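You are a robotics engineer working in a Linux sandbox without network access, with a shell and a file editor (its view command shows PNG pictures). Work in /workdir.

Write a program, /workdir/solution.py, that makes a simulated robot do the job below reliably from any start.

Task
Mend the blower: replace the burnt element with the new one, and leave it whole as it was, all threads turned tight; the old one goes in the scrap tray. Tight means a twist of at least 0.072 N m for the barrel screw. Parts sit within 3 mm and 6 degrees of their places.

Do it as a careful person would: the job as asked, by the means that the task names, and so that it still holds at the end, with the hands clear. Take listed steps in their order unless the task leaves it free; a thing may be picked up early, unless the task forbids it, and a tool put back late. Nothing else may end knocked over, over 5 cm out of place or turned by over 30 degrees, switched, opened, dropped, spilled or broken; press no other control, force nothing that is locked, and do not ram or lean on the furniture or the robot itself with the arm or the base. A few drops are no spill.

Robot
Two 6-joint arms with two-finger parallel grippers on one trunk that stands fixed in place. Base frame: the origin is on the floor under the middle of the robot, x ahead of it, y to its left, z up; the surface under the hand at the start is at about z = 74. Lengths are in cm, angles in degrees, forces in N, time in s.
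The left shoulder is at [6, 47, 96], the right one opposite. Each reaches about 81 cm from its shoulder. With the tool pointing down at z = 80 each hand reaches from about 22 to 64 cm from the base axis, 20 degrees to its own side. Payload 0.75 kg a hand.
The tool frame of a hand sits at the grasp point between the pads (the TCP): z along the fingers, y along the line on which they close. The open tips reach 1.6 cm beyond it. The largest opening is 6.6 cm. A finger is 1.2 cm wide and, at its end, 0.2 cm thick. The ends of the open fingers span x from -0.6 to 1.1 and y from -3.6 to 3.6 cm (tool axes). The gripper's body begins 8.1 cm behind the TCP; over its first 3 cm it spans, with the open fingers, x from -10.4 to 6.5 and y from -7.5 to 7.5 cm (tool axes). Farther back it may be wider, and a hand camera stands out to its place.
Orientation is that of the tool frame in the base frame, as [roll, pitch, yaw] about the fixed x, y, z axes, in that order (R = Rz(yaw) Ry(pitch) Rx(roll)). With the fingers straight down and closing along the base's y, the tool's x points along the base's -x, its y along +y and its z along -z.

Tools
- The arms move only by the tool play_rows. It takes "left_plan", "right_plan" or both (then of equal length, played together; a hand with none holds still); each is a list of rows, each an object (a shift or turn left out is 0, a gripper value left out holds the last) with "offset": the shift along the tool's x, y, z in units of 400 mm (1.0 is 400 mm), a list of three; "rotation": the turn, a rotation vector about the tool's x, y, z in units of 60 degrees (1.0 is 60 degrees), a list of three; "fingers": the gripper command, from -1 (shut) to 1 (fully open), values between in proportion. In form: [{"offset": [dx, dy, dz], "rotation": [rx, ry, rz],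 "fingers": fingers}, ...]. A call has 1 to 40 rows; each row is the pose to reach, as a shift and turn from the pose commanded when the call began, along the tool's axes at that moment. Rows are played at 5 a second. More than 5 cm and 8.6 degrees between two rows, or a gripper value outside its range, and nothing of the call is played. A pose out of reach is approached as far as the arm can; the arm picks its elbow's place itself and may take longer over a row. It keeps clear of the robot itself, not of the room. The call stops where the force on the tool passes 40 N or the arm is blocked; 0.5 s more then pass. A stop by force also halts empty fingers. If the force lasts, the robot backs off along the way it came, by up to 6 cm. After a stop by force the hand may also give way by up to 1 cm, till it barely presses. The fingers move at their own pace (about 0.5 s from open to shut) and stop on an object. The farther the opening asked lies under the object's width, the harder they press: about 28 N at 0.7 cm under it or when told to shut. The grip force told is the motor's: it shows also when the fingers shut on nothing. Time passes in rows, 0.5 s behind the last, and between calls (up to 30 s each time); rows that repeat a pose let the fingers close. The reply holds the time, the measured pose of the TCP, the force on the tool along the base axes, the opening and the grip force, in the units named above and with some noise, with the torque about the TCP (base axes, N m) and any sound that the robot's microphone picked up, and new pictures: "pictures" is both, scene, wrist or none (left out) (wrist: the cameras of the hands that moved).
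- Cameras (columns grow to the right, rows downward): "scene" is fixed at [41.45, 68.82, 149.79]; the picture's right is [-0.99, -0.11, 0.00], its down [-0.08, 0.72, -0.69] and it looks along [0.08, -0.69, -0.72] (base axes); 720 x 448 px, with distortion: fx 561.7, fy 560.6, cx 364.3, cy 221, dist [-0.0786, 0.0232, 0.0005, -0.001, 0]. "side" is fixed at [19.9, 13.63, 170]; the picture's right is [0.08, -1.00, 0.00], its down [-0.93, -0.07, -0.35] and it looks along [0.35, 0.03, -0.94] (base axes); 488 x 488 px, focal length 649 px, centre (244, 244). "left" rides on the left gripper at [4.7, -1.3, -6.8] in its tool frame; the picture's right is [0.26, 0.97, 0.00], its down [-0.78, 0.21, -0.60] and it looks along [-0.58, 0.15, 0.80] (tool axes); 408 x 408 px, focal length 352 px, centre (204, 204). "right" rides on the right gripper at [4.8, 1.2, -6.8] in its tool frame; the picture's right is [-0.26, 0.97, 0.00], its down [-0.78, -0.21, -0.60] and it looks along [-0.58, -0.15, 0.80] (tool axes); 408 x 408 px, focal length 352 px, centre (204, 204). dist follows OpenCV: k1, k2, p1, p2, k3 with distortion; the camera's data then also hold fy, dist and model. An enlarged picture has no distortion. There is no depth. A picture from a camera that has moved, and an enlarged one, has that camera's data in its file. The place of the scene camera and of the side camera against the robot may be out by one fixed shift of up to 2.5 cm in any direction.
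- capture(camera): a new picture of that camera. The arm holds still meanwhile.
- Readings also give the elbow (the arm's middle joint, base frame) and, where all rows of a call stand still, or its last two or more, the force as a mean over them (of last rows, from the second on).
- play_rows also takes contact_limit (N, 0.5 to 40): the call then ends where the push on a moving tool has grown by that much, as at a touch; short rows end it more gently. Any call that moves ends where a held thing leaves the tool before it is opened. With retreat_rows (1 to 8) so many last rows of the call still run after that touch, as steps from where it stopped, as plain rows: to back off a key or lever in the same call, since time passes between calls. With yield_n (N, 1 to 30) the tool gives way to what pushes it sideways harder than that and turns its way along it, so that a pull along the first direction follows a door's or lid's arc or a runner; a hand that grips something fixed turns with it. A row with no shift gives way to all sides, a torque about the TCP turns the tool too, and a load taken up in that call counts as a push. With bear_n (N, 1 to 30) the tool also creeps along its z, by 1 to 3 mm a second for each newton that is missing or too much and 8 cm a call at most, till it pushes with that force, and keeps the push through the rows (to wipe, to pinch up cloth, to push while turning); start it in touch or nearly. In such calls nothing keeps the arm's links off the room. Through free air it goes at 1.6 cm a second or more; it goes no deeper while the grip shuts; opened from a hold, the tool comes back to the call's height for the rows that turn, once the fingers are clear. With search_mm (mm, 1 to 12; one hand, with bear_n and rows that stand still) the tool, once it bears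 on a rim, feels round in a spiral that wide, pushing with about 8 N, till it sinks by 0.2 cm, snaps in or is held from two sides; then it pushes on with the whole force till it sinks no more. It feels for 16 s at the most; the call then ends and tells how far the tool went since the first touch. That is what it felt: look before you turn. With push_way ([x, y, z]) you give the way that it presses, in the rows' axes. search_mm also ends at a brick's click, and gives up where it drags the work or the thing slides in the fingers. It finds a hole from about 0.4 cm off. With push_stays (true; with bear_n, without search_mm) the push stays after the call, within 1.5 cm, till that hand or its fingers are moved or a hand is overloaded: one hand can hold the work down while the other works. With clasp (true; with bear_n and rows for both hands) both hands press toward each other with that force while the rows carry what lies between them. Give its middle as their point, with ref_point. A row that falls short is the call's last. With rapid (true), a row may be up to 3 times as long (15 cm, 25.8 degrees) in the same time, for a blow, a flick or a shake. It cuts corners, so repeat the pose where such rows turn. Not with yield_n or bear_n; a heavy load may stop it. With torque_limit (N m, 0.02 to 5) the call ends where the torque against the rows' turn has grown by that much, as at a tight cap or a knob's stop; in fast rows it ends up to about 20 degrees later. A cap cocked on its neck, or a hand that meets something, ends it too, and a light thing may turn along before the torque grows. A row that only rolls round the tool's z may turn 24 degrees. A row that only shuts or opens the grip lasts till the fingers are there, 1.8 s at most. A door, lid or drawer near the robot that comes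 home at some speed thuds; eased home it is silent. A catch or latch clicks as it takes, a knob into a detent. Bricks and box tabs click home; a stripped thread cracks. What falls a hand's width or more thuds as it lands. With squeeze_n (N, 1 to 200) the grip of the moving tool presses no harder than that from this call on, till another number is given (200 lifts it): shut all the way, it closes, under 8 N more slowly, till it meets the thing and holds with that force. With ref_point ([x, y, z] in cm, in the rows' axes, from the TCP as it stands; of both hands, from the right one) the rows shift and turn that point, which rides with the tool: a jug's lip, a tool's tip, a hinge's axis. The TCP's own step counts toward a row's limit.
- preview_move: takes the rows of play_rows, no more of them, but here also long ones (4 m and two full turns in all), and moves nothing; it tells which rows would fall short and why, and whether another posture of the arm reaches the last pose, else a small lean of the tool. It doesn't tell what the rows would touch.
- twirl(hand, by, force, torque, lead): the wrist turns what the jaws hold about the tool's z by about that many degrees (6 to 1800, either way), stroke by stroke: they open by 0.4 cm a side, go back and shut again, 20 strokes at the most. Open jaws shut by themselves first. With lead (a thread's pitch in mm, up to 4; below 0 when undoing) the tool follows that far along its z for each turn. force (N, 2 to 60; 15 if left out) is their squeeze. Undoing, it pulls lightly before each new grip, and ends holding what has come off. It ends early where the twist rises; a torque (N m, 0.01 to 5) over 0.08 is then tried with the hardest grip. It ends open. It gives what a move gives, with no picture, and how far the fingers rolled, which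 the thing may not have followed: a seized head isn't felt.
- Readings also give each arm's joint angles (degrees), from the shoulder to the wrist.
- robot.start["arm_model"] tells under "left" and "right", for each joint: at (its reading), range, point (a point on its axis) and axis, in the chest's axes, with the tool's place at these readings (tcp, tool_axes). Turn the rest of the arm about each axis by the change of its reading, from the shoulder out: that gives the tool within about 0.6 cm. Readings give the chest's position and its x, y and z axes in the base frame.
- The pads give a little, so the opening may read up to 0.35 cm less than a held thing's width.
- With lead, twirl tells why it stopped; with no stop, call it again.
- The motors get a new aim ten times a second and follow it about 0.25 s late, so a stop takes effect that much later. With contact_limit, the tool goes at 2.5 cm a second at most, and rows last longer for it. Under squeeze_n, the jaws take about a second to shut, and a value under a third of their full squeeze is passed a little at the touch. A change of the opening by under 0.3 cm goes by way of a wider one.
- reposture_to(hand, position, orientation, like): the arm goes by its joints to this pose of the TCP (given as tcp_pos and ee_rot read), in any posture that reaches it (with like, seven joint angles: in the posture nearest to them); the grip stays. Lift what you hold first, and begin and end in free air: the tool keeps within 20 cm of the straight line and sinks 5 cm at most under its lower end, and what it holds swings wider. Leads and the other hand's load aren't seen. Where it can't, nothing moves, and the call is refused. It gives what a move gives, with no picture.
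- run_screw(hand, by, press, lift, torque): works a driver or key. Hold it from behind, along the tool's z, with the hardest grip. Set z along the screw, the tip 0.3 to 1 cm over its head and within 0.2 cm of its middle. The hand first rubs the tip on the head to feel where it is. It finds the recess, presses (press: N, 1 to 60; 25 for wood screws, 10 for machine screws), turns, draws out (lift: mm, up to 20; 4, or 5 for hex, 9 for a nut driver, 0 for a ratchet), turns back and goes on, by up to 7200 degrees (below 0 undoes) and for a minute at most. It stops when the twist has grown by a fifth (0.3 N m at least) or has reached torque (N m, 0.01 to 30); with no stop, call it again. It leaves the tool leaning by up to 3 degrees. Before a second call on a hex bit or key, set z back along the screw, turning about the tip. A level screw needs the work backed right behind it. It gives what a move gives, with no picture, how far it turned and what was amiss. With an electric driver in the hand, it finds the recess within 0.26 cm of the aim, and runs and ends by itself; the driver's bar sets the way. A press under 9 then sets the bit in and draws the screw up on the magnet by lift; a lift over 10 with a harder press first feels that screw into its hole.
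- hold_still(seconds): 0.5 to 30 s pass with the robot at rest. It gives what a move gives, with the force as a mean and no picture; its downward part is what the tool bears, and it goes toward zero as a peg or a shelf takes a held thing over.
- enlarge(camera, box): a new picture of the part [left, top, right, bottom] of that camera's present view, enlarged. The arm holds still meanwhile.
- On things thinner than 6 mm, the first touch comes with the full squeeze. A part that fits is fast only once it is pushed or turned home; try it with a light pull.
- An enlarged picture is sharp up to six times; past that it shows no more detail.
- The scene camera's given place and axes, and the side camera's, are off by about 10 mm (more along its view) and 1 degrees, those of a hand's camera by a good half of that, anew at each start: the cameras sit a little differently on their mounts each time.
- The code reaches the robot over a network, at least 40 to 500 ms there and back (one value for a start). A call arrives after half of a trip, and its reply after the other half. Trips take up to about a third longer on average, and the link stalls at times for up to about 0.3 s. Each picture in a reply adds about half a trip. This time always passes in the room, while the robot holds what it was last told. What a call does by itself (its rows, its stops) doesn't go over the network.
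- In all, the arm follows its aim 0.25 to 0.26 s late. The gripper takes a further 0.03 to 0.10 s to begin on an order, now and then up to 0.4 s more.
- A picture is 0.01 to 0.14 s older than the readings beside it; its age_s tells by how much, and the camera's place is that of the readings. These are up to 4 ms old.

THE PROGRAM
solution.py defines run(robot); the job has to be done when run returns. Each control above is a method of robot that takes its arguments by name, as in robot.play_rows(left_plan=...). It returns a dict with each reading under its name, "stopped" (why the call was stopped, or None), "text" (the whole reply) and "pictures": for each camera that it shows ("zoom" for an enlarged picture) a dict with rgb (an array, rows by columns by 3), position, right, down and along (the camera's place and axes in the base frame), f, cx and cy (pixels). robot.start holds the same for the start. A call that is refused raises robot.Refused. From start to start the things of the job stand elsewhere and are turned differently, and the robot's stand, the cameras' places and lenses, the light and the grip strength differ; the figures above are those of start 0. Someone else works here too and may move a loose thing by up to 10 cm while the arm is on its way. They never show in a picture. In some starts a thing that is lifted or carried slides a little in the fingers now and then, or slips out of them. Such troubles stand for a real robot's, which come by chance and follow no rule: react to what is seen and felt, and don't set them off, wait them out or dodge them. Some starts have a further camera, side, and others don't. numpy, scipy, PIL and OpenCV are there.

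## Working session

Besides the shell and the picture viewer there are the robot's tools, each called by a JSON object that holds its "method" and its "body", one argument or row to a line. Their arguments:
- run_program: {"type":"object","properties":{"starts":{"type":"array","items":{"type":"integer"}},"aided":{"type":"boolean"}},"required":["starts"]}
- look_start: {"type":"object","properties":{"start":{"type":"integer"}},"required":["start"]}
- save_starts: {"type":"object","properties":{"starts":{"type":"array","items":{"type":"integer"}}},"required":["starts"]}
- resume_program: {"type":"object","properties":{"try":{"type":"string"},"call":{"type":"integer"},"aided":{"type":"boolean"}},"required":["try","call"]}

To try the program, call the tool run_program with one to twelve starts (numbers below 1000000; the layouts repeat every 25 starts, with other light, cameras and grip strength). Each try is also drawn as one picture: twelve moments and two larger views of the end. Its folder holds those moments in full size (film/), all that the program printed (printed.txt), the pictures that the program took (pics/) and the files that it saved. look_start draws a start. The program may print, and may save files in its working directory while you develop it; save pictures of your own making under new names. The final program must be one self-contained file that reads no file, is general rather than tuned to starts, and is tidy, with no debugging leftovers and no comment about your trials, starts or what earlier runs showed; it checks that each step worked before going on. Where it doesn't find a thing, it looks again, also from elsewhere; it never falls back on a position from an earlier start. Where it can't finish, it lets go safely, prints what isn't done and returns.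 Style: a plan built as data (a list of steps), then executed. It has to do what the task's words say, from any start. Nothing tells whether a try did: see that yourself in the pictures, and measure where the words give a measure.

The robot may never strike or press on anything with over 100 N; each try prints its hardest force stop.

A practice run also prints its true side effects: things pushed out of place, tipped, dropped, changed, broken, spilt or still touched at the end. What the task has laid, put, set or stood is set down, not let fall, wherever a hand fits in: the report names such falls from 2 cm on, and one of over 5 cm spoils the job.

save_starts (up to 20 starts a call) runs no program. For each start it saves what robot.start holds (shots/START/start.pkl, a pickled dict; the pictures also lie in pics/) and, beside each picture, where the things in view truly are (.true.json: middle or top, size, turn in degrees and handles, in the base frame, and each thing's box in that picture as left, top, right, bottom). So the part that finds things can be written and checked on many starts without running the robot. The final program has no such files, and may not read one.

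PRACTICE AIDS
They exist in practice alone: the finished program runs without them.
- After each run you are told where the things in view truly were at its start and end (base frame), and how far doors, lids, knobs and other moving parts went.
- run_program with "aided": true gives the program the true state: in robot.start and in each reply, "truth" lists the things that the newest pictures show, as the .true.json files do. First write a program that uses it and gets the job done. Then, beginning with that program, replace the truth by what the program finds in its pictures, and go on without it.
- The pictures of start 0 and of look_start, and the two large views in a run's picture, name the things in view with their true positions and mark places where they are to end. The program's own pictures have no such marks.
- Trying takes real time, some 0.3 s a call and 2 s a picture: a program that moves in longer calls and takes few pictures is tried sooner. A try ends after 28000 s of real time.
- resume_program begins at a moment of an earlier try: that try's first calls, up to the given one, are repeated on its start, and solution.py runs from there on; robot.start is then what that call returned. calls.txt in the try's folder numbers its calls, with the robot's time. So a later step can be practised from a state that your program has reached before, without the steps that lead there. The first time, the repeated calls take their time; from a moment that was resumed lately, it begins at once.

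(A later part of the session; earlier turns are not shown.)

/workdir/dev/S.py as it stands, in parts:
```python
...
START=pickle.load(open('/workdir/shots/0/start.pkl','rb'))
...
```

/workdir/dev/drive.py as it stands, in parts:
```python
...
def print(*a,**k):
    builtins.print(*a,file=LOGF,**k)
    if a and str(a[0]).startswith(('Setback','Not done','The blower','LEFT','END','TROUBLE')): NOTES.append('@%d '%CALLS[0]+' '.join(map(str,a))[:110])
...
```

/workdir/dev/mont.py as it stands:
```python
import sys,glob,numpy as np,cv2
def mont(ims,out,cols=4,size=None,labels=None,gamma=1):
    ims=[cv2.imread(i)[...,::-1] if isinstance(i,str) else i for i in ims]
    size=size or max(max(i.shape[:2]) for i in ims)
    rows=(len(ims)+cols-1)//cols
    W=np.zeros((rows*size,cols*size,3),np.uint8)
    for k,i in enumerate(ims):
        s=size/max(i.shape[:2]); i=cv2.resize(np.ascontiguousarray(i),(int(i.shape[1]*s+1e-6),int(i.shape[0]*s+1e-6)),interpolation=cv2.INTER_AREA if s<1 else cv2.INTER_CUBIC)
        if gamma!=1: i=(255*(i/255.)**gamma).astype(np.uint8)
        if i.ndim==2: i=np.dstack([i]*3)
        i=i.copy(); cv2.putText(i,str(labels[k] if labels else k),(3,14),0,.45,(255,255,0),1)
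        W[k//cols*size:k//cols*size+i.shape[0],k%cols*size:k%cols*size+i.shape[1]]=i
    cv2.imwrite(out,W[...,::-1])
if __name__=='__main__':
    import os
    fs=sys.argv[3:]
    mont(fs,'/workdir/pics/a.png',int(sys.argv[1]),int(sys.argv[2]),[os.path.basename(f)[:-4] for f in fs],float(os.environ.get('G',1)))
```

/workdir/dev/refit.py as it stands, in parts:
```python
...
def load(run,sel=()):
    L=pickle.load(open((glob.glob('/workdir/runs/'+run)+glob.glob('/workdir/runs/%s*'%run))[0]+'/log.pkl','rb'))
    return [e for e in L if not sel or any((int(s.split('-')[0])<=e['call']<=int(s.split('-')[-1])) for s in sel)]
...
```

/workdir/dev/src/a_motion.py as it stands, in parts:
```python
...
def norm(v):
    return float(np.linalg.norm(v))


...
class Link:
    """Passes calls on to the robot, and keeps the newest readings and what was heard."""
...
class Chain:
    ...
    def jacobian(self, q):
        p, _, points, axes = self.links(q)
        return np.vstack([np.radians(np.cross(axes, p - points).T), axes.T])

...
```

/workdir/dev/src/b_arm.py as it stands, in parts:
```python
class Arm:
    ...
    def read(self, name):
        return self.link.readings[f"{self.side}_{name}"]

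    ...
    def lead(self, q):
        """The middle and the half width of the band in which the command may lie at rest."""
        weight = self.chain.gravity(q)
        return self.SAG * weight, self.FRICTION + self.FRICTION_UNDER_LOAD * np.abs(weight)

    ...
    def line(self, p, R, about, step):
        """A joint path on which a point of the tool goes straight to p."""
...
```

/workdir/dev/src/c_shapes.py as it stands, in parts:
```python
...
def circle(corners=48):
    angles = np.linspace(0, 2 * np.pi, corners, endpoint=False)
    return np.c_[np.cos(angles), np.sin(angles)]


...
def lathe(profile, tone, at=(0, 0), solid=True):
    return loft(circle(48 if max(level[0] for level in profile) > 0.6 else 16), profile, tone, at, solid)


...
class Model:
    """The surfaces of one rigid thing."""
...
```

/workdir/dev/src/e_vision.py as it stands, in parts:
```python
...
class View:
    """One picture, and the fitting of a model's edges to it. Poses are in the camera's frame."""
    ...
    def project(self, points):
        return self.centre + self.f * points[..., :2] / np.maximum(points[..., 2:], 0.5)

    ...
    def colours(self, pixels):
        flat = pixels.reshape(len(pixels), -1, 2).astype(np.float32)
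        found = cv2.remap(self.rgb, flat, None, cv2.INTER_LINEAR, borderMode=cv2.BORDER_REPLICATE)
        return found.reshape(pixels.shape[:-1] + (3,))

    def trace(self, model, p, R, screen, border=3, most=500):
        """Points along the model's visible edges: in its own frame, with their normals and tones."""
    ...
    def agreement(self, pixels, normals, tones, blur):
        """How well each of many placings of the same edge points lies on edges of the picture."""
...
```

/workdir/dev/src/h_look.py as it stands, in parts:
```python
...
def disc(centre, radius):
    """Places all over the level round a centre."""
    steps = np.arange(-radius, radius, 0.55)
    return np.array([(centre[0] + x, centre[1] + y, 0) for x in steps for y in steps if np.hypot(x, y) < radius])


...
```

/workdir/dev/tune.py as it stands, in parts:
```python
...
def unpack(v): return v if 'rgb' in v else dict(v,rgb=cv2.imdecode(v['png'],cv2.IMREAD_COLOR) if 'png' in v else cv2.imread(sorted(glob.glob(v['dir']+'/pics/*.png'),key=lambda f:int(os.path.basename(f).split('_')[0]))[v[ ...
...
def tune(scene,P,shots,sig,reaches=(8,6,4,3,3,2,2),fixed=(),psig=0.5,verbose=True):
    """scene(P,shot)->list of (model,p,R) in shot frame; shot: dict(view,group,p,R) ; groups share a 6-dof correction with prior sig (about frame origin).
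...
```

View /workdir/pics/a.png

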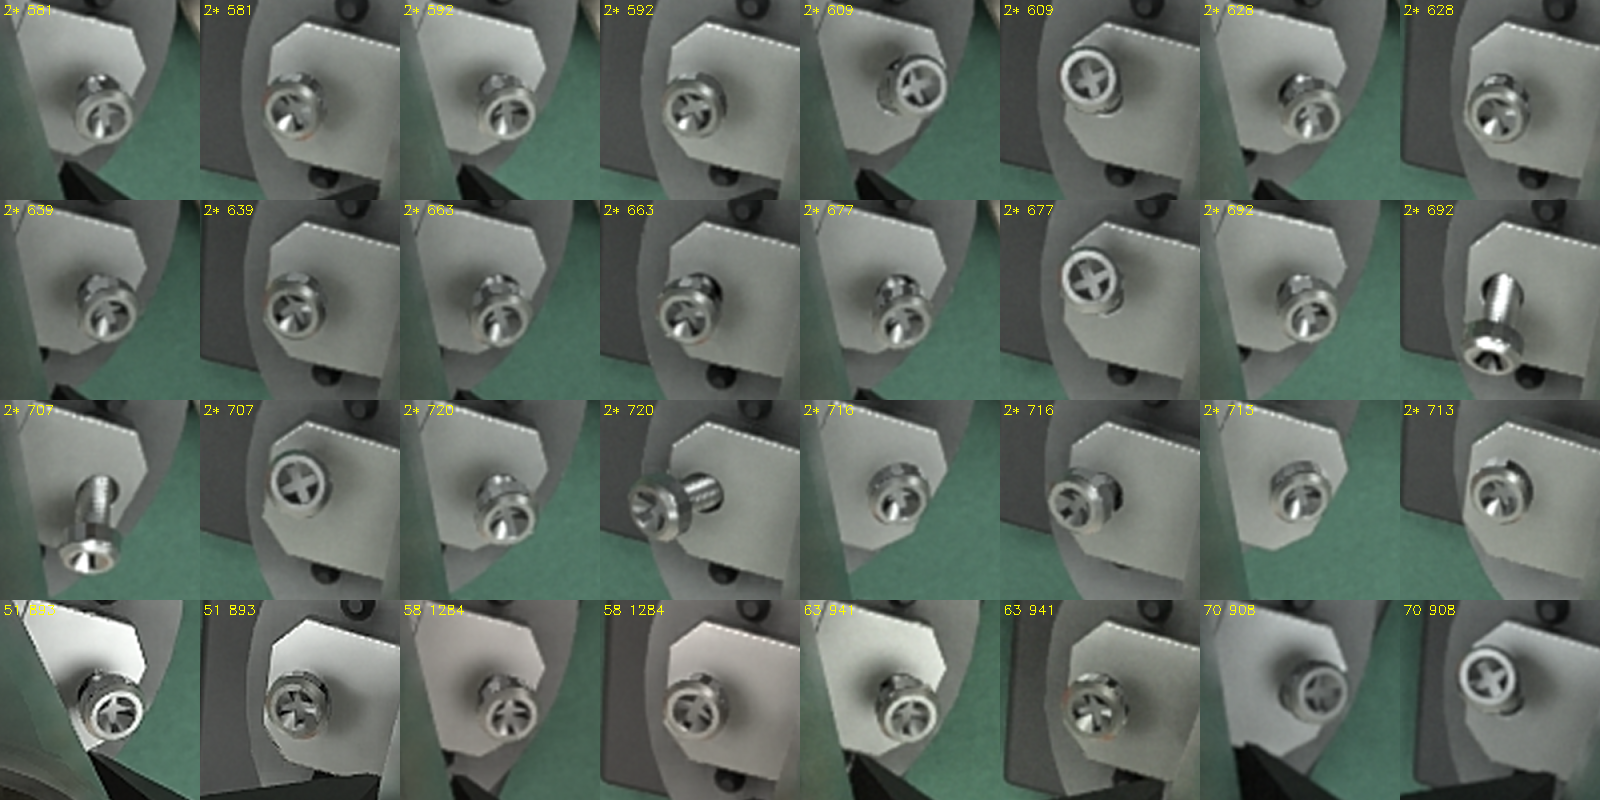

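```bash
cd /workdir; cat > dev/t_heads.py <<'E'
exec(open('/workdir/dev/tune.py').read())
SET={'072*':{581:'00',592:'00',609:'11',628:'00',639:'00',663:'00',677:'01',692:'01',707:'11',720:'01'},'069_start51':{893:'00'},'069_start58':{1284:'00'},'069_start63':{941:'00'},'069_start67':{968:'00'},'069_start71':{1215:'00'},'069_start70':{908:'11'},'069_start53':{913:'11'}}
S=[]
for run,cs in SET.items():
    L=pickle.load(open(glob.glob('/workdir/runs/'+run)[0]+'/log.pkl','rb'))
    for c,lab in cs.items():
        e=min(L,key=lambda e:abs(e['call']-c)); S.append((run[-2:],c,lab,View(unpack(e['view'])),e['all']['blower'],e['all']['barrel']))
def score(v,model,p,R,blur=1):
    loc,nor,t=v.trace(model,p,R,NO_SCREEN); g=disc((0,0),.9,.05) if 0 else np.array([(x,y,0) for x in np.arange(-.9,.91,.04) for y in np.arange(-.9,.91,.04)])
    s=v.agreement(v.project((g[:,None]+loc)@R.T+p),nor,t,blur); return g,s
if __name__=='__main__':
  for r0,z in ((.3,1.25),(.27,1.25),(.3,1.15)):
    M=Model(lathe([(.42,z-.35),(.42,z-.08),(.37,z),(r0,z,DARK),(0,z)],ANY)); print(r0,z)
    for run,c,lab,v,(p,R),_ in S:
        out=[]
        for h,l in zip(SCREW_HOLES,lab):
            g,s=score(v,M,p+R@h,R); near=np.linalg.norm(g,axis=1)<.15
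            out.append('%s best %s %.2f near %.2f'%(l,g[s.argmax(),:2],s.max(),s[near].max()))
        print('  ',run,c,' | '.join(out))
E
python3 dev/t_heads.py
```

```text
0.3 1.25
   2* 581 0 best [ 0.02 -0.02] 0.53 near 0.53 | 0 best [-0.02  0.02] 0.43 near 0.43
   2* 592 0 best [ 0.02 -0.02] 0.56 near 0.56 | 0 best [0.02 0.02] 0.50 near 0.50
   2* 609 1 best [-0.5   0.02] 0.58 near 0.18 | 1 best [-0.5  -0.06] 0.73 near 0.20
   2* 628 0 best [ 0.02 -0.02] 0.54 near 0.54 | 0 best [ 0.06 -0.02] 0.41 near 0.41
   2* 639 0 best [0.02 0.02] 0.57 near 0.57 | 0 best [-0.02 -0.02] 0.46 near 0.46
   2* 663 0 best [0.02 0.02] 0.55 near 0.55 | 0 best [ 0.02 -0.02] 0.48 near 0.48
   2* 677 0 best [-0.3  -0.62] 0.47 near 0.45 | 1 best [-0.46 -0.1 ] 0.62 near 0.19
   2* 692 0 best [0.02 0.02] 0.59 near 0.59 | 1 best [0.62 0.62] 0.39 near 0.30
   2* 707 1 best [-0.1  -0.66] 0.36 near 0.30 | 1 best [-0.46 -0.06] 0.64 near 0.26
   2* 720 0 best [0.06 0.02] 0.55 near 0.55 | 1 best [-0.42  0.06] 0.36 near 0.31
   51 893 0 best [0.02 0.02] 0.77 near 0.77 | 0 best [ 0.02 -0.02] 0.46 near 0.46
   58 1284 0 best [0.02 0.02] 0.57 near 0.57 | 0 best [ 0.02 -0.02] 0.55 near 0.55
   63 941 0 best [0.02 0.02] 0.64 near 0.64 | 0 best [-0.02  0.06] 0.40 near 0.40
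   67 968 0 best [0.02 0.02] 0.59 near 0.59 | 0 best [-0.1 -0.1] 0.46 near 0.46
   71 1215 0 best [0.06 0.02] 0.69 near 0.69 | 0 best [0.02 0.02] 0.52 near 0.52
   70 908 1 best [-0.46  0.1 ] 0.54 near 0.18 | 1 best [-0.54 -0.06] 0.68 near 0.18
   53 913 1 best [-0.54 -0.54] 0.66 near 0.26 | 1 best [ 0.22 -0.46] 0.42 near 0.36
0.27 1.25
   2* 581 0 best [ 0.02 -0.02] 0.56 near 0.56 | 0 best [-0.02  0.02] 0.40 near 0.40
   2* 592 0 best [ 0.02 -0.02] 0.58 near 0.58 | 0 best [0.02 0.02] 0.46 near 0.46
   2* 609 1 best [-0.5   0.02] 0.57 near 0.19 | 1 best [-0.54 -0.02] 0.67 near 0.23
   2* 628 0 best [ 0.02 -0.02] 0.54 near 0.54 | 0 best [ 0.02 -0.02] 0.42 near 0.42
   2* 639 0 best [-0.02  0.02] 0.56 near 0.56 | 0 best [-0.02 -0.02] 0.46 near 0.46
   2* 663 0 best [0.02 0.02] 0.53 near 0.53 | 0 best [ 0.02 -0.02] 0.49 near 0.49
   2* 677 0 best [0.02 0.02] 0.50 near 0.50 | 1 best [-0.54 -0.06] 0.58 near 0.19
   2* 692 0 best [ 0.02 -0.02] 0.59 near 0.59 | 1 best [0.66 0.62] 0.43 near 0.32
   2* 707 1 best [-0.18 -0.58] 0.35 near 0.29 | 1 best [-0.5  -0.06] 0.59 near 0.24
   2* 720 0 best [0.02 0.02] 0.52 near 0.52 | 1 best [ 0.14 -0.46] 0.39 near 0.34
   51 893 0 best [0.02 0.02] 0.78 near 0.78 | 0 best [-0.02 -0.06] 0.42 near 0.42
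   58 1284 0 best [0.02 0.02] 0.54 near 0.54 | 0 best [-0.02 -0.02] 0.59 near 0.59
   63 941 0 best [0.02 0.02] 0.70 near 0.70 | 0 best [-0.02  0.06] 0.39 near 0.39
   67 968 0 best [0.02 0.02] 0.66 near 0.66 | 0 best [0.86 0.58] 0.42 near 0.40
   71 1215 0 best [0.06 0.02] 0.69 near 0.69 | 0 best [-0.02 -0.02] 0.50 near 0.50
   70 908 1 best [-0.46  0.1 ] 0.54 near 0.22 | 1 best [-0.54 -0.06] 0.65 near 0.22
   53 913 1 best [-0.54 -0.5 ] 0.64 near 0.28 | 1 best [ 0.18 -0.46] 0.45 near 0.39
0.3 1.15
   2* 581 0 best [0.06 0.02] 0.60 near 0.60 | 0 best [0.02 0.02] 0.44 near 0.44
   2* 592 0 best [0.06 0.06] 0.55 near 0.55 | 0 best [ 0.06 -0.02] 0.49 near 0.49
   2* 609 1 best [-0.46  0.06] 0.61 near 0.19 | 1 best [-0.46 -0.06] 0.77 near 0.18
   2* 628 0 best [0.1  0.02] 0.55 near 0.55 | 0 best [ 0.1  -0.02] 0.40 near 0.40
   2* 639 0 best [0.06 0.06] 0.56 near 0.56 | 0 best [ 0.02 -0.02] 0.48 near 0.48
   2* 663 0 best [0.06 0.06] 0.52 near 0.52 | 0 best [ 0.1  -0.02] 0.50 near 0.50
   2* 677 0 best [0.06 0.06] 0.49 near 0.49 | 1 best [-0.46 -0.1 ] 0.68 near 0.19
   2* 692 0 best [0.06 0.06] 0.59 near 0.59 | 1 best [0.86 0.74] 0.40 near 0.29
   2* 707 1 best [-0.42 -0.38] 0.35 near 0.27 | 1 best [-0.42 -0.06] 0.65 near 0.25
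   2* 720 0 best [0.1  0.06] 0.57 near 0.57 | 1 best [-0.38  0.06] 0.36 near 0.32
   51 893 0 best [0.06 0.06] 0.77 near 0.77 | 0 best [ 0.06 -0.02] 0.44 near 0.44
   58 1284 0 best [0.06 0.02] 0.57 near 0.57 | 0 best [ 0.06 -0.06] 0.54 near 0.54
   63 941 0 best [0.06 0.02] 0.65 near 0.65 | 0 best [0.02 0.02] 0.40 near 0.40
   67 968 0 best [0.06 0.1 ] 0.60 near 0.60 | 0 best [-0.06 -0.14] 0.42 near 0.41
   71 1215 0 best [0.1  0.06] 0.68 near 0.68 | 0 best [ 0.06 -0.02] 0.52 near 0.52
   70 908 1 best [-0.42  0.14] 0.53 near 0.20 | 1 best [-0.46 -0.1 ] 0.71 near 0.17
   53 913 1 best [-0.5 -0.5] 0.68 near 0.26 | 1 best [ 0.26 -0.46] 0.43 near 0.37
```

```bash
cd /workdir; cat > dev/t_heads2.py <<'E'
exec(open('/workdir/dev/tune.py').read())
SET={'072*':{(585,592):'00',(602,609):'11',(621,628):'00',(632,639):'00',(656,663):'00',(670,677):'01',(685,692):'01',(700,707):'11',(713,720):'01'},'069_start51':{(880,893):'00'},'069_start58':{(1278,1284):'00'},'069_start63':{(935,941):'00'},'069_start67':{(961,968):'00'},'069_start71':{(1204,1215):'00'},'069_start70':{(898,908):'11'},'069_start53':{(907,913):'11'}}
def patch(v,p,R,at,half):
    g=np.arange(-half,half+.01,.04); P=np.dstack([*np.meshgrid(g,g),0*np.add.outer(g,g)])+at
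    return v.colours(v.project(P@R.T+p)).mean(axis=2).astype(np.float32)
for half,blur,circ in ((.32,0,0),(.4,0,1),(.48,0,1),(.48,1,1),(.56,1,1),(.4,1,1)):
  res={'0':[],'1':[]}
  for run,cs in SET.items():
    L=pickle.load(open(glob.glob('/workdir/runs/'+run)[0]+'/log.pkl','rb'))
    for cc,lab in cs.items():
        a,b=[min(L,key=lambda e:abs(e['call']-c)) for c in cc]; va,vb=View(unpack(a['view'])),View(unpack(b['view']))
        for h,l in zip(SCREW_HOLES,lab):
            T=patch(va,*a['all']['barrel'],h+.77*Z,half); I=patch(vb,*b['all']['barrel'],h+1.25*Z,half+.2)
            if blur: T,I=[cv2.GaussianBlur(x,(0,0),blur) for x in (T,I)]
            n=len(T); m=(np.hypot(*np.mgrid[:n,:n]-(n-1)/2)<n/2).astype(np.float32) if circ else np.ones((n,n),np.float32)
            res[l].append(cv2.matchTemplate(I,T,cv2.TM_CCOEFF_NORMED,mask=m).max())
  print(half,blur,circ); print('  ',np.sort(res['0'])); print('  ',np.sort(res['1']))
E
python3 dev/t_heads2.py
```

```text
0.32 0 0
   [0.67 0.73 0.73 0.77 0.78 0.79 0.82 0.82 0.82 0.83 0.84 0.84 0.84 0.85 0.86 0.86 0.88 0.89 0.89 0.9  0.92]
   [0.09 0.11 0.15 0.19 0.22 0.23 0.23 0.32 0.36 0.38 0.49]
0.4 0 1
   [0.7  0.71 0.74 0.78 0.79 0.8  0.81 0.82 0.82 0.83 0.83 0.83 0.84 0.84 0.85 0.86 0.86 0.87 0.9  0.9  0.93]
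   [0.11 0.15 0.15 0.16 0.2  0.22 0.22 0.27 0.28 0.29 0.46]
0.48 0 1
   [0.65 0.68 0.69 0.72 0.72 0.74 0.74 0.75 0.75 0.76 0.77 0.78 0.79 0.79 0.8  0.81 0.81 0.84 0.85 0.86 0.88]
   [0.07 0.13 0.15 0.17 0.17 0.17 0.2  0.21 0.26 0.29 0.43]
0.48 1 1
   [0.62 0.64 0.67 0.7  0.7  0.71 0.74 0.78 0.81 0.81 0.82 0.82 0.83 0.84 0.84 0.86 0.86 0.86 0.9  0.9  0.92]
   [0.04 0.11 0.13 0.16 0.19 0.19 0.21 0.24 0.32 0.33 0.54]
0.56 1 1
   [0.52 0.59 0.6  0.61 0.65 0.65 0.66 0.67 0.68 0.69 0.7  0.71 0.72 0.74 0.75 0.75 0.81 0.85 0.89 0.89 0.89]
   [0.13 0.13 0.15 0.17 0.19 0.2  0.22 0.25 0.3  0.33 0.47]
0.4 1 1
   [0.68 0.76 0.78 0.78 0.79 0.8  0.84 0.84 0.84 0.85 0.86 0.87 0.87 0.89 0.89 0.9  0.91 0.91 0.92 0.92 0.94]
   [0.11 0.11 0.13 0.16 0.18 0.18 0.21 0.3  0.34 0.37 0.58]
```

```bash
cd /workdir; cat > dev/t_fric.py <<'E'
exec(open('/workdir/dev/S.py').read())
R=pickle.load(open('/workdir/runs/070_start0/fric.pkl','rb'))
class RB: start=START
A=Arm(Link(RB),'left'); print(A.lead(R[0][3]),R[0][3])
q0=R[0][3]
for i,(k,path,t,q,F,M) in enumerate(R[:66]):
    print(i,k,len(path),'%.1f'%t,'cmd',path[-1]-R[0][1][-1],'q',q-q0,'lead',path[-1]-q-A.lead(q)[0])
E
python3 dev/t_fric.py
```

```text
(array([ 0.  , -1.21, -0.48,  0.  , -0.02,  0.  ]), array([0.15, 0.79, 0.46, 0.18, 0.25, 0.18])) [35.84 25.02 68.08  0.01 86.96 -0.2 ]
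0 h 1 4.1 cmd [0. 0. 0. 0. 0. 0.] q [0. 0. 0. 0. 0. 0.] lead [ 0.1   0.78 -0.4  -0.01 -0.3  -0.13]
1 h 1 5.2 cmd [0. 0. 0. 0. 0. 0.] q [ 0.    0.05 -0.01  0.   -0.06  0.  ] lead [ 0.09  0.73 -0.39 -0.01 -0.23 -0.14]
2 h 1 6.2 cmd [0. 0. 0. 0. 0. 0.] q [ 0.01  0.08 -0.07  0.   -0.04  0.  ] lead [ 0.09  0.7  -0.34 -0.01 -0.25 -0.14]
3 p 3 7.5 cmd [ 3.  3. -3.  3.  3.  3.] q [ 2.9   3.07 -2.87  2.91  2.45  2.98] lead [ 0.2   0.75 -0.54  0.07  0.25 -0.12]
4 h 1 8.5 cmd [ 3.  3. -3.  3.  3.  3.] q [ 2.9   3.14 -3.    3.07  2.52  2.99] lead [ 0.2   0.68 -0.41 -0.08  0.17 -0.12]
5 h 1 9.6 cmd [ 3.  3. -3.  3.  3.  3.] q [ 2.9   3.14 -3.02  3.07  2.52  2.99] lead [ 0.2   0.68 -0.39 -0.08  0.18 -0.12]
6 h 1 10.6 cmd [ 3.  3. -3.  3.  3.  3.] q [ 2.9   3.17 -3.07  3.06  2.54  2.98] lead [ 0.2   0.65 -0.34 -0.08  0.15 -0.12]
7 h 1 11.7 cmd [ 3.  3. -3.  3.  3.  3.] q [ 2.9   3.18 -3.09  3.07  2.53  2.99] lead [ 0.2   0.64 -0.32 -0.08  0.16 -0.12]
8 h 1 12.8 cmd [ 3.  3. -3.  3.  3.  3.] q [ 2.88  3.18 -3.09  3.11  2.53  2.98] lead [ 0.22  0.64 -0.32 -0.12  0.16 -0.11]
9 h 1 13.8 cmd [ 3.  3. -3.  3.  3.  3.] q [ 2.88  3.19 -3.1   3.11  2.53  2.97] lead [ 0.22  0.63 -0.31 -0.12  0.17 -0.11]
10 h 1 17.4 cmd [ 3.  3. -3.  3.  3.  3.] q [ 2.88  3.25 -3.17  3.11  2.56  2.98] lead [ 0.22  0.57 -0.24 -0.12  0.14 -0.11]
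11 h 1 20.9 cmd [ 3.  3. -3.  3.  3.  3.] q [ 2.88  3.29 -3.2   3.11  2.53  2.98] lead [ 0.22  0.53 -0.21 -0.12  0.17 -0.11]
12 p 1 21.7 cmd [ 3.1  3.1 -3.1  3.1  3.1  3.1] q [ 2.89  3.39 -3.24  3.12  2.57  3.08] lead [ 0.31  0.53 -0.27 -0.03  0.23 -0.12]
13 p 1 22.4 cmd [ 3.2  3.2 -3.2  3.2  3.2  3.2] q [ 3.    3.4  -3.25  3.11  2.56  3.29] lead [ 0.3   0.63 -0.36  0.08  0.34 -0.22]
14 p 1 23.2 cmd [ 3.3  3.3 -3.3  3.3  3.3  3.3] q [ 3.13  3.41 -3.25  3.12  2.55  3.4 ] lead [ 0.27  0.71 -0.46  0.17  0.45 -0.24]
15 p 1 24.2 cmd [ 3.4  3.4 -3.4  3.4  3.4  3.4] q [ 3.27  3.66 -3.41  3.58  2.83  3.18] lead [ 0.23  0.56 -0.4  -0.19  0.27  0.09]
16 p 1 24.9 cmd [ 3.3  3.3 -3.3  3.3  3.3  3.3] q [ 3.29  3.74 -3.52  3.49  2.91  3.29] lead [ 0.1   0.39 -0.19 -0.2   0.09 -0.12]
17 p 1 25.9 cmd [ 3.2  3.2 -3.2  3.2  3.2  3.2] q [ 3.29  3.81 -3.78  3.49  3.14  3.3 ] lead [ 0.01  0.22  0.17 -0.3  -0.25 -0.23]
18 p 1 26.7 cmd [ 3.1  3.1 -3.1  3.1  3.1  3.1] q [ 3.04  3.74 -3.67  3.36  2.76  3.01] lead [ 0.16  0.18  0.16 -0.28  0.04 -0.05]
19 p 1 27.4 cmd [ 3.  3. -3.  3.  3.  3.] q [ 3.06  3.76 -3.59  3.22  2.75  3.02] lead [ 0.04  0.07  0.18 -0.24 -0.05 -0.15]
20 p 1 28.2 cmd [ 2.9  2.9 -2.9  2.9  2.9  2.9] q [ 3.01  3.77 -3.56  3.22  2.75  2.89] lead [-0.01 -0.04  0.25 -0.34 -0.15 -0.13]
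21 p 1 29.1 cmd [ 2.8  2.8 -2.8  2.8  2.8  2.8] q [ 2.94  3.78 -3.17  2.95  2.21  2.79] lead [-0.04 -0.15 -0.04 -0.16  0.29 -0.13]
22 p 1 29.8 cmd [ 2.7  2.7 -2.7  2.7  2.7  2.7] q [ 2.73  3.73 -3.17  2.96  2.24  2.64] lead [ 0.07 -0.21  0.06 -0.27  0.16 -0.08]
23 p 1 30.6 cmd [ 2.6  2.6 -2.6  2.6  2.6  2.6] q [ 2.59  3.77 -3.18  2.96  2.36  2.48] lead [ 0.11 -0.34  0.17 -0.37 -0.06 -0.01]
24 p 1 31.4 cmd [ 2.5  2.5 -2.5  2.5  2.5  2.5] q [ 2.56  3.75 -3.17  2.7   2.38  2.46] lead [ 0.04 -0.43  0.26 -0.21 -0.18 -0.1 ]
25 p 1 32.1 cmd [ 2.4  2.4 -2.4  2.4  2.4  2.4] q [ 2.42  3.72 -3.17  2.69  2.4   2.3 ] lead [ 0.08 -0.49  0.36 -0.3  -0.3  -0.03]
26 p 1 32.9 cmd [ 2.3  2.3 -2.3  2.3  2.3  2.3] q [ 2.29  3.74 -3.15  2.7   2.35  2.18] lead [ 0.11 -0.61  0.44 -0.41 -0.36 -0.01]
27 p 1 33.6 cmd [ 2.2  2.2 -2.2  2.2  2.2  2.2] q [ 2.18  3.72 -3.16  2.7   2.37  2.02] lead [ 0.12 -0.69  0.55 -0.51 -0.47  0.04]
28 p 1 34.4 cmd [ 2.1  2.1 -2.1  2.1  2.1  2.1] q [ 2.18  3.68 -2.87  2.    2.03  2.02] lead [ 0.02 -0.76  0.36  0.09 -0.23 -0.05]
29 p 1 35.2 cmd [ 2.  2. -2.  2.  2.  2.] q [ 2.18  3.67 -2.87  2.    2.04  2.02] lead [-0.08 -0.85  0.46 -0.01 -0.34 -0.15]
30 p 1 36.0 cmd [ 1.9  1.9 -1.9  1.9  1.9  1.9] q [ 2.05  3.67 -2.9   1.99  2.04  1.91] lead [-0.05 -0.94  0.59 -0.1  -0.44 -0.14]
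31 p 1 36.7 cmd [ 1.8  1.8 -1.8  1.8  1.8  1.8] q [ 1.91  3.67 -2.91  1.99  2.04  1.78] lead [-0.01 -1.04  0.7  -0.2  -0.54 -0.12]
32 p 1 37.5 cmd [ 1.7  1.7 -1.7  1.7  1.7  1.7] q [ 1.86  3.56 -2.37  1.78  1.45  1.7 ] lead [-0.06 -1.04  0.26 -0.09 -0.05 -0.14]
33 p 1 38.2 cmd [ 1.6  1.6 -1.6  1.6  1.6  1.6] q [ 1.74  3.52 -2.38  1.77  1.45  1.6 ] lead [-0.05 -1.1   0.37 -0.18 -0.15 -0.13]
34 p 1 39.0 cmd [ 1.5  1.5 -1.5  1.5  1.5  1.5] q [ 1.54  3.49 -2.37  1.77  1.44  1.4 ] lead [ 0.05 -1.16  0.46 -0.28 -0.24 -0.03]
35 p 1 39.8 cmd [ 1.4  1.4 -1.4  1.4  1.4  1.4] q [ 1.54  3.21 -2.17  1.51  1.35  1.4 ] lead [-0.04 -0.99  0.36 -0.12 -0.25 -0.13]
36 p 1 40.5 cmd [ 1.3  1.3 -1.3  1.3  1.3  1.3] q [ 1.38  3.2  -2.21  1.51  1.33  1.27] lead [ 0.02 -1.08  0.5  -0.22 -0.33 -0.1 ]
37 p 1 41.3 cmd [ 1.2  1.2 -1.2  1.2  1.2  1.2] q [ 1.34  3.13 -2.1   1.31  1.04  1.19] lead [-0.04 -1.11  0.5  -0.12 -0.14 -0.13]
38 h 1 42.4 cmd [ 1.2  1.2 -1.2  1.2  1.2  1.2] q [ 1.33  3.06 -2.03  1.3   1.02  1.19] lead [-0.03 -1.04  0.42 -0.11 -0.12 -0.12]
39 h 1 43.4 cmd [ 1.2  1.2 -1.2  1.2  1.2  1.2] q [ 1.32  3.04 -2.01  1.3   1.03  1.19] lead [-0.02 -1.02  0.4  -0.11 -0.13 -0.12]
40 h 1 44.5 cmd [ 1.2  1.2 -1.2  1.2  1.2  1.2] q [ 1.32  3.02 -1.99  1.3   1.02  1.19] lead [-0.02 -1.    0.39 -0.11 -0.12 -0.12]
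41 h 1 45.5 cmd [ 1.2  1.2 -1.2  1.2  1.2  1.2] q [ 1.33  2.97 -1.98  1.3   1.05  1.19] lead [-0.03 -0.96  0.37 -0.11 -0.15 -0.12]
42 p 1 46.3 cmd [ 1.5  1.5 -1.5  1.5  1.5  1.5] q [ 1.34  2.97 -2.    1.56  1.15  1.19] lead [ 0.26 -0.65  0.09 -0.07  0.05  0.17]
43 p 1 47.0 cmd [ 1.8  1.8 -1.8  1.8  1.8  1.8] q [ 1.55  2.96 -1.99  1.77  1.15  1.5 ] lead [ 0.35 -0.35 -0.22  0.02  0.35  0.17]
44 p 1 47.8 cmd [ 2.1  2.1 -2.1  2.1  2.1  2.1] q [ 1.95  2.95 -2.47  1.98  2.06  1.81] lead [ 0.25 -0.03 -0.04  0.11 -0.26  0.16]
45 p 1 48.6 cmd [ 2.4  2.4 -2.4  2.4  2.4  2.4] q [ 2.36  2.94 -2.59  1.99  2.06  2.21] lead [ 0.14  0.28 -0.22  0.4   0.04  0.06]
46 p 1 49.4 cmd [ 2.7  2.7 -2.7  2.7  2.7  2.7] q [ 2.54  2.94 -2.6   2.59  2.05  2.4 ] lead [ 0.26  0.58 -0.51  0.1   0.35  0.17]
47 p 1 50.1 cmd [ 3.  3. -3.  3.  3.  3.] q [ 2.82  3.02 -2.75  3.09  2.31  2.79] lead [ 0.27  0.8  -0.66 -0.11  0.38  0.08]
48 p 1 50.9 cmd [ 3.3  3.3 -3.3  3.3  3.3  3.3] q [ 3.15  3.4  -3.31  3.22  2.77  3.22] lead [ 0.24  0.73 -0.39  0.06  0.23 -0.05]
49 p 1 51.8 cmd [ 3.6  3.6 -3.6  3.6  3.6  3.6] q [ 3.46  3.91 -3.69  3.51  3.23  3.54] lead [ 0.24  0.52 -0.32  0.08  0.06 -0.07]
50 p 1 52.5 cmd [ 3.9  3.9 -3.9  3.9  3.9  3.9] q [ 3.69  3.91 -3.71  3.71  3.22  3.7 ] lead [ 0.31  0.82 -0.6   0.18  0.37  0.06]
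51 p 1 53.3 cmd [ 1.9  1.9 -1.9  1.9  1.9  1.9] q [ 1.62  3.85 -2.65  2.29  1.8   1.83] lead [ 0.38 -1.12  0.34 -0.4  -0.21 -0.07]
52 h 1 54.4 cmd [ 1.9  1.9 -1.9  1.9  1.9  1.9] q [ 1.59  3.68 -2.48  2.1   1.57  1.82] lead [ 0.41 -0.96  0.17 -0.21  0.03 -0.05]
53 h 1 55.4 cmd [ 1.9  1.9 -1.9  1.9  1.9  1.9] q [ 1.59  3.67 -2.47  2.1   1.58  1.82] lead [ 0.41 -0.94  0.16 -0.21  0.01 -0.05]
54 h 1 56.5 cmd [ 1.9  1.9 -1.9  1.9  1.9  1.9] q [ 1.59  3.63 -2.43  2.1   1.56  1.82] lead [ 0.41 -0.91  0.12 -0.21  0.04 -0.05]
55 p 1 57.2 cmd [ 3.9  3.9 -3.9  3.9  3.9  3.9] q [ 3.73  3.7  -3.09  3.79  2.63  3.7 ] lead [ 0.27  1.03 -1.22  0.09  0.97  0.06]
56 h 1 58.3 cmd [ 3.9  3.9 -3.9  3.9  3.9  3.9] q [ 3.74  3.73 -3.11  3.8   2.64  3.71] lead [ 0.26  1.   -1.2   0.09  0.96  0.06]
57 h 1 59.4 cmd [ 3.9  3.9 -3.9  3.9  3.9  3.9] q [ 3.75  3.75 -3.17  3.8   2.67  3.71] lead [ 0.25  0.98 -1.14  0.09  0.93  0.06]
58 h 1 60.4 cmd [ 3.9  3.9 -3.9  3.9  3.9  3.9] q [ 3.75  3.76 -3.18  3.8   2.66  3.71] lead [ 0.25  0.97 -1.13  0.09  0.94  0.05]
59 p 4 61.8 cmd [ 1.9  1.9 -1.9  1.9  1.9  1.9] q [ 1.76  3.8  -2.87  2.09  1.86  1.71] lead [ 0.23 -1.07  0.56 -0.2  -0.26  0.06]
60 h 1 62.8 cmd [ 1.9  1.9 -1.9  1.9  1.9  1.9] q [ 1.77  3.76 -2.82  2.08  1.81  1.71] lead [ 0.23 -1.03  0.51 -0.2  -0.21  0.06]
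61 h 1 63.9 cmd [ 1.9  1.9 -1.9  1.9  1.9  1.9] q [ 1.76  3.72 -2.78  2.08  1.8   1.71] lead [ 0.24 -0.99  0.47 -0.19 -0.21  0.06]
62 h 1 64.9 cmd [ 1.9  1.9 -1.9  1.9  1.9  1.9] q [ 1.76  3.71 -2.78  2.08  1.81  1.7 ] lead [ 0.24 -0.98  0.47 -0.19 -0.22  0.06]
63 p 1 65.7 cmd [ 2.05  2.03 -2.29  2.17  2.03  1.74] q [ 1.87  3.67 -2.75  2.08  1.84  1.71] lead [ 0.28 -0.82  0.05  0.08 -0.11 -0.1 ]
64 p 1 66.5 cmd [ 2.24  2.04 -2.23  2.13  1.86  1.77] q [ 1.98  3.67 -2.77  2.22  1.65  1.56] lead [ 0.36 -0.8   0.13 -0.1  -0.09  0.07]
65 p 1 67.2 cmd [2.34 2.36 0.36 0.76 1.41 1.79] q [ 2.03  3.58 -0.48  0.99  1.01  1.69] lead [ 0.42 -0.4   0.42 -0.24  0.1  -0.04]
```

```bash
cd /workdir; cat > dev/t_fric2.py <<'E'
exec(open('/workdir/dev/S.py').read())
R=pickle.load(open('/workdir/runs/070_start0/fric.pkl','rb'))
class RB: start=START
A=Arm(Link(RB),'left')
im=np.full((1000,1500,3),255,np.uint8)
for j in range(6):
    ox,oy=(j%3)*500+250,(j//3)*500+250; sc=70
    cv2.line(im,(ox-240,oy),(ox+240,oy),(200,)*3); cv2.line(im,(ox,oy-240),(ox,oy+240),(200,)*3); cv2.line(im,(ox-240,oy+240),(ox+240,oy-240),(220,)*3); cv2.putText(im,'j%d'%j,(ox-230,oy-220),0,.7,(0,0,0))
    for t in range(-3,4): cv2.line(im,(ox+t*sc,oy-4),(ox+t*sc,oy+4),(0,0,0)); cv2.line(im,(ox-4,oy+t*sc),(ox+4,oy+t*sc),(0,0,0))
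    for a,b in zip(R[:-1],R[1:]):
        x=(b[1][-1]-a[3]-A.lead(a[3])[0])[j]; y=(b[3]-a[3])[j]
        col=(160,160,160) if b[0]=='h' else (0,0,255) if len(b[1])==1 else (0,160,0) if np.allclose(b[1][0],b[1][1]) else (255,0,0)
        cv2.circle(im,(int(ox+x*sc),int(oy-y*sc)),2,col,-1)
cv2.imwrite('/workdir/pics/a.png',im)
E
python3 dev/t_fric2.py
```

```text
(no output)
```

View /workdir/pics/a.png

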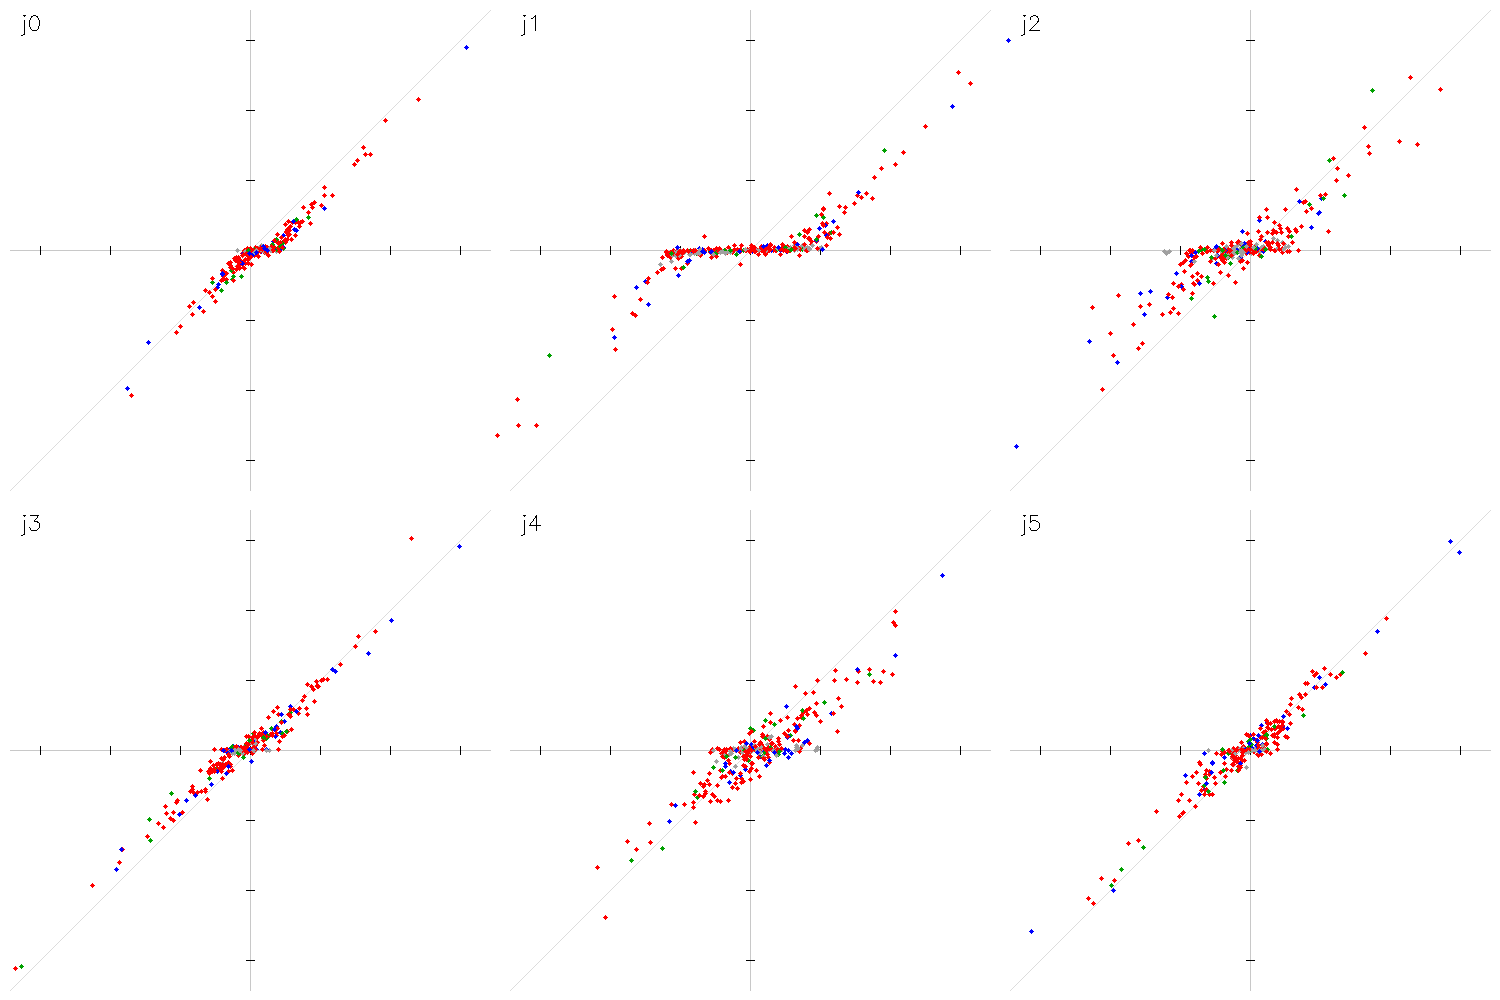

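```bash
cd /workdir; cat > dev/t_fric3.py <<'E'
exec(open('/workdir/dev/S.py').read())
R=pickle.load(open('/workdir/runs/070_start0/fric.pkl','rb'))
class RB: start=START
A=Arm(Link(RB),'left')
C=np.array([r[1][-1] for r in R]); Q=np.array([r[3] for r in R]); Ld=C-Q-np.array([A.lead(q)[0] for q in Q]); F=np.array([np.r_[r[4],r[5]] for r in R])
T=np.array([A.chain.jacobian(q).T@np.r_[f[:3]*180/np.pi/100,f[3:]] for q,f in zip(Q,F)])
im=np.full((1000,1500,3),255,np.uint8)
def sc(k,x,y,lab,col=None):
    ox,oy=(k%3)*500,(k//3)*500; cv2.putText(im,'%s x%.2f..%.2f y%.2f..%.2f'%(lab,x.min(),x.max(),y.min(),y.max()),(ox+10,oy+20),0,.5,(0,0,0))
    for i,(a,b) in enumerate(zip(x,y)): cv2.circle(im,(int(ox+20+460*(a-x.min())/np.ptp(x)),int(oy+480-440*(b-y.min())/np.ptp(y))),2,(0,0,255) if col is None or col[i]>.15 else (255,0,0) if col[i]<-.15 else (170,170,170),-1)
dQ=np.r_[np.zeros((1,6)),np.diff(Q,axis=0)]
sc(0,Q[:,2],Ld[:,2],'lead2 vs q2',dQ[:,2]); sc(1,Q[:,4],Ld[:,4],'lead4 vs q4',dQ[:,4]); sc(2,Ld[:,2],Ld[:,4],'lead4 vs lead2')
sc(3,Ld[:,1],T[:,1],'T1 vs lead1'); sc(4,Ld[:,2],T[:,2],'T2 vs lead2'); sc(5,Ld[:,4],T[:,4],'T4 vs lead4')
cv2.imwrite('/workdir/pics/a.png',im)
for j in range(6):
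    M=np.c_[Ld,np.ones(len(Ld))]; w=np.linalg.lstsq(M,T[:,j],rcond=None)[0]; print(j,w,np.std(T[:,j]-M@w),np.std(T[:,j]))
E
python3 dev/t_fric3.py
```

```text
0 [-0.48  0.12 -0.06  0.02 -0.15  0.12  0.1 ] 0.24116937452659426 0.2603112819022626
1 [ 0.24 -0.77 -2.41  0.34 -1.7   0.14  0.15] 0.6446915261117502 1.0373783974477737
2 [ 0.51  1.58 -3.89  0.71 -4.04  0.46 -0.01] 1.2835888166318863 2.2236622258544676
3 [-0.31  0.01  0.07 -0.29  0.01 -0.02  0.03] 0.10244414275489115 0.12306151618794835
4 [ 0.39  1.79 -2.2   0.37 -2.88  0.26 -0.08] 0.6940934858251785 1.6408521374002751
5 [-0.   -0.    0.   -0.02 -0.01 -0.04 -0.  ] 0.0219299452148026 0.023778467536257567
```

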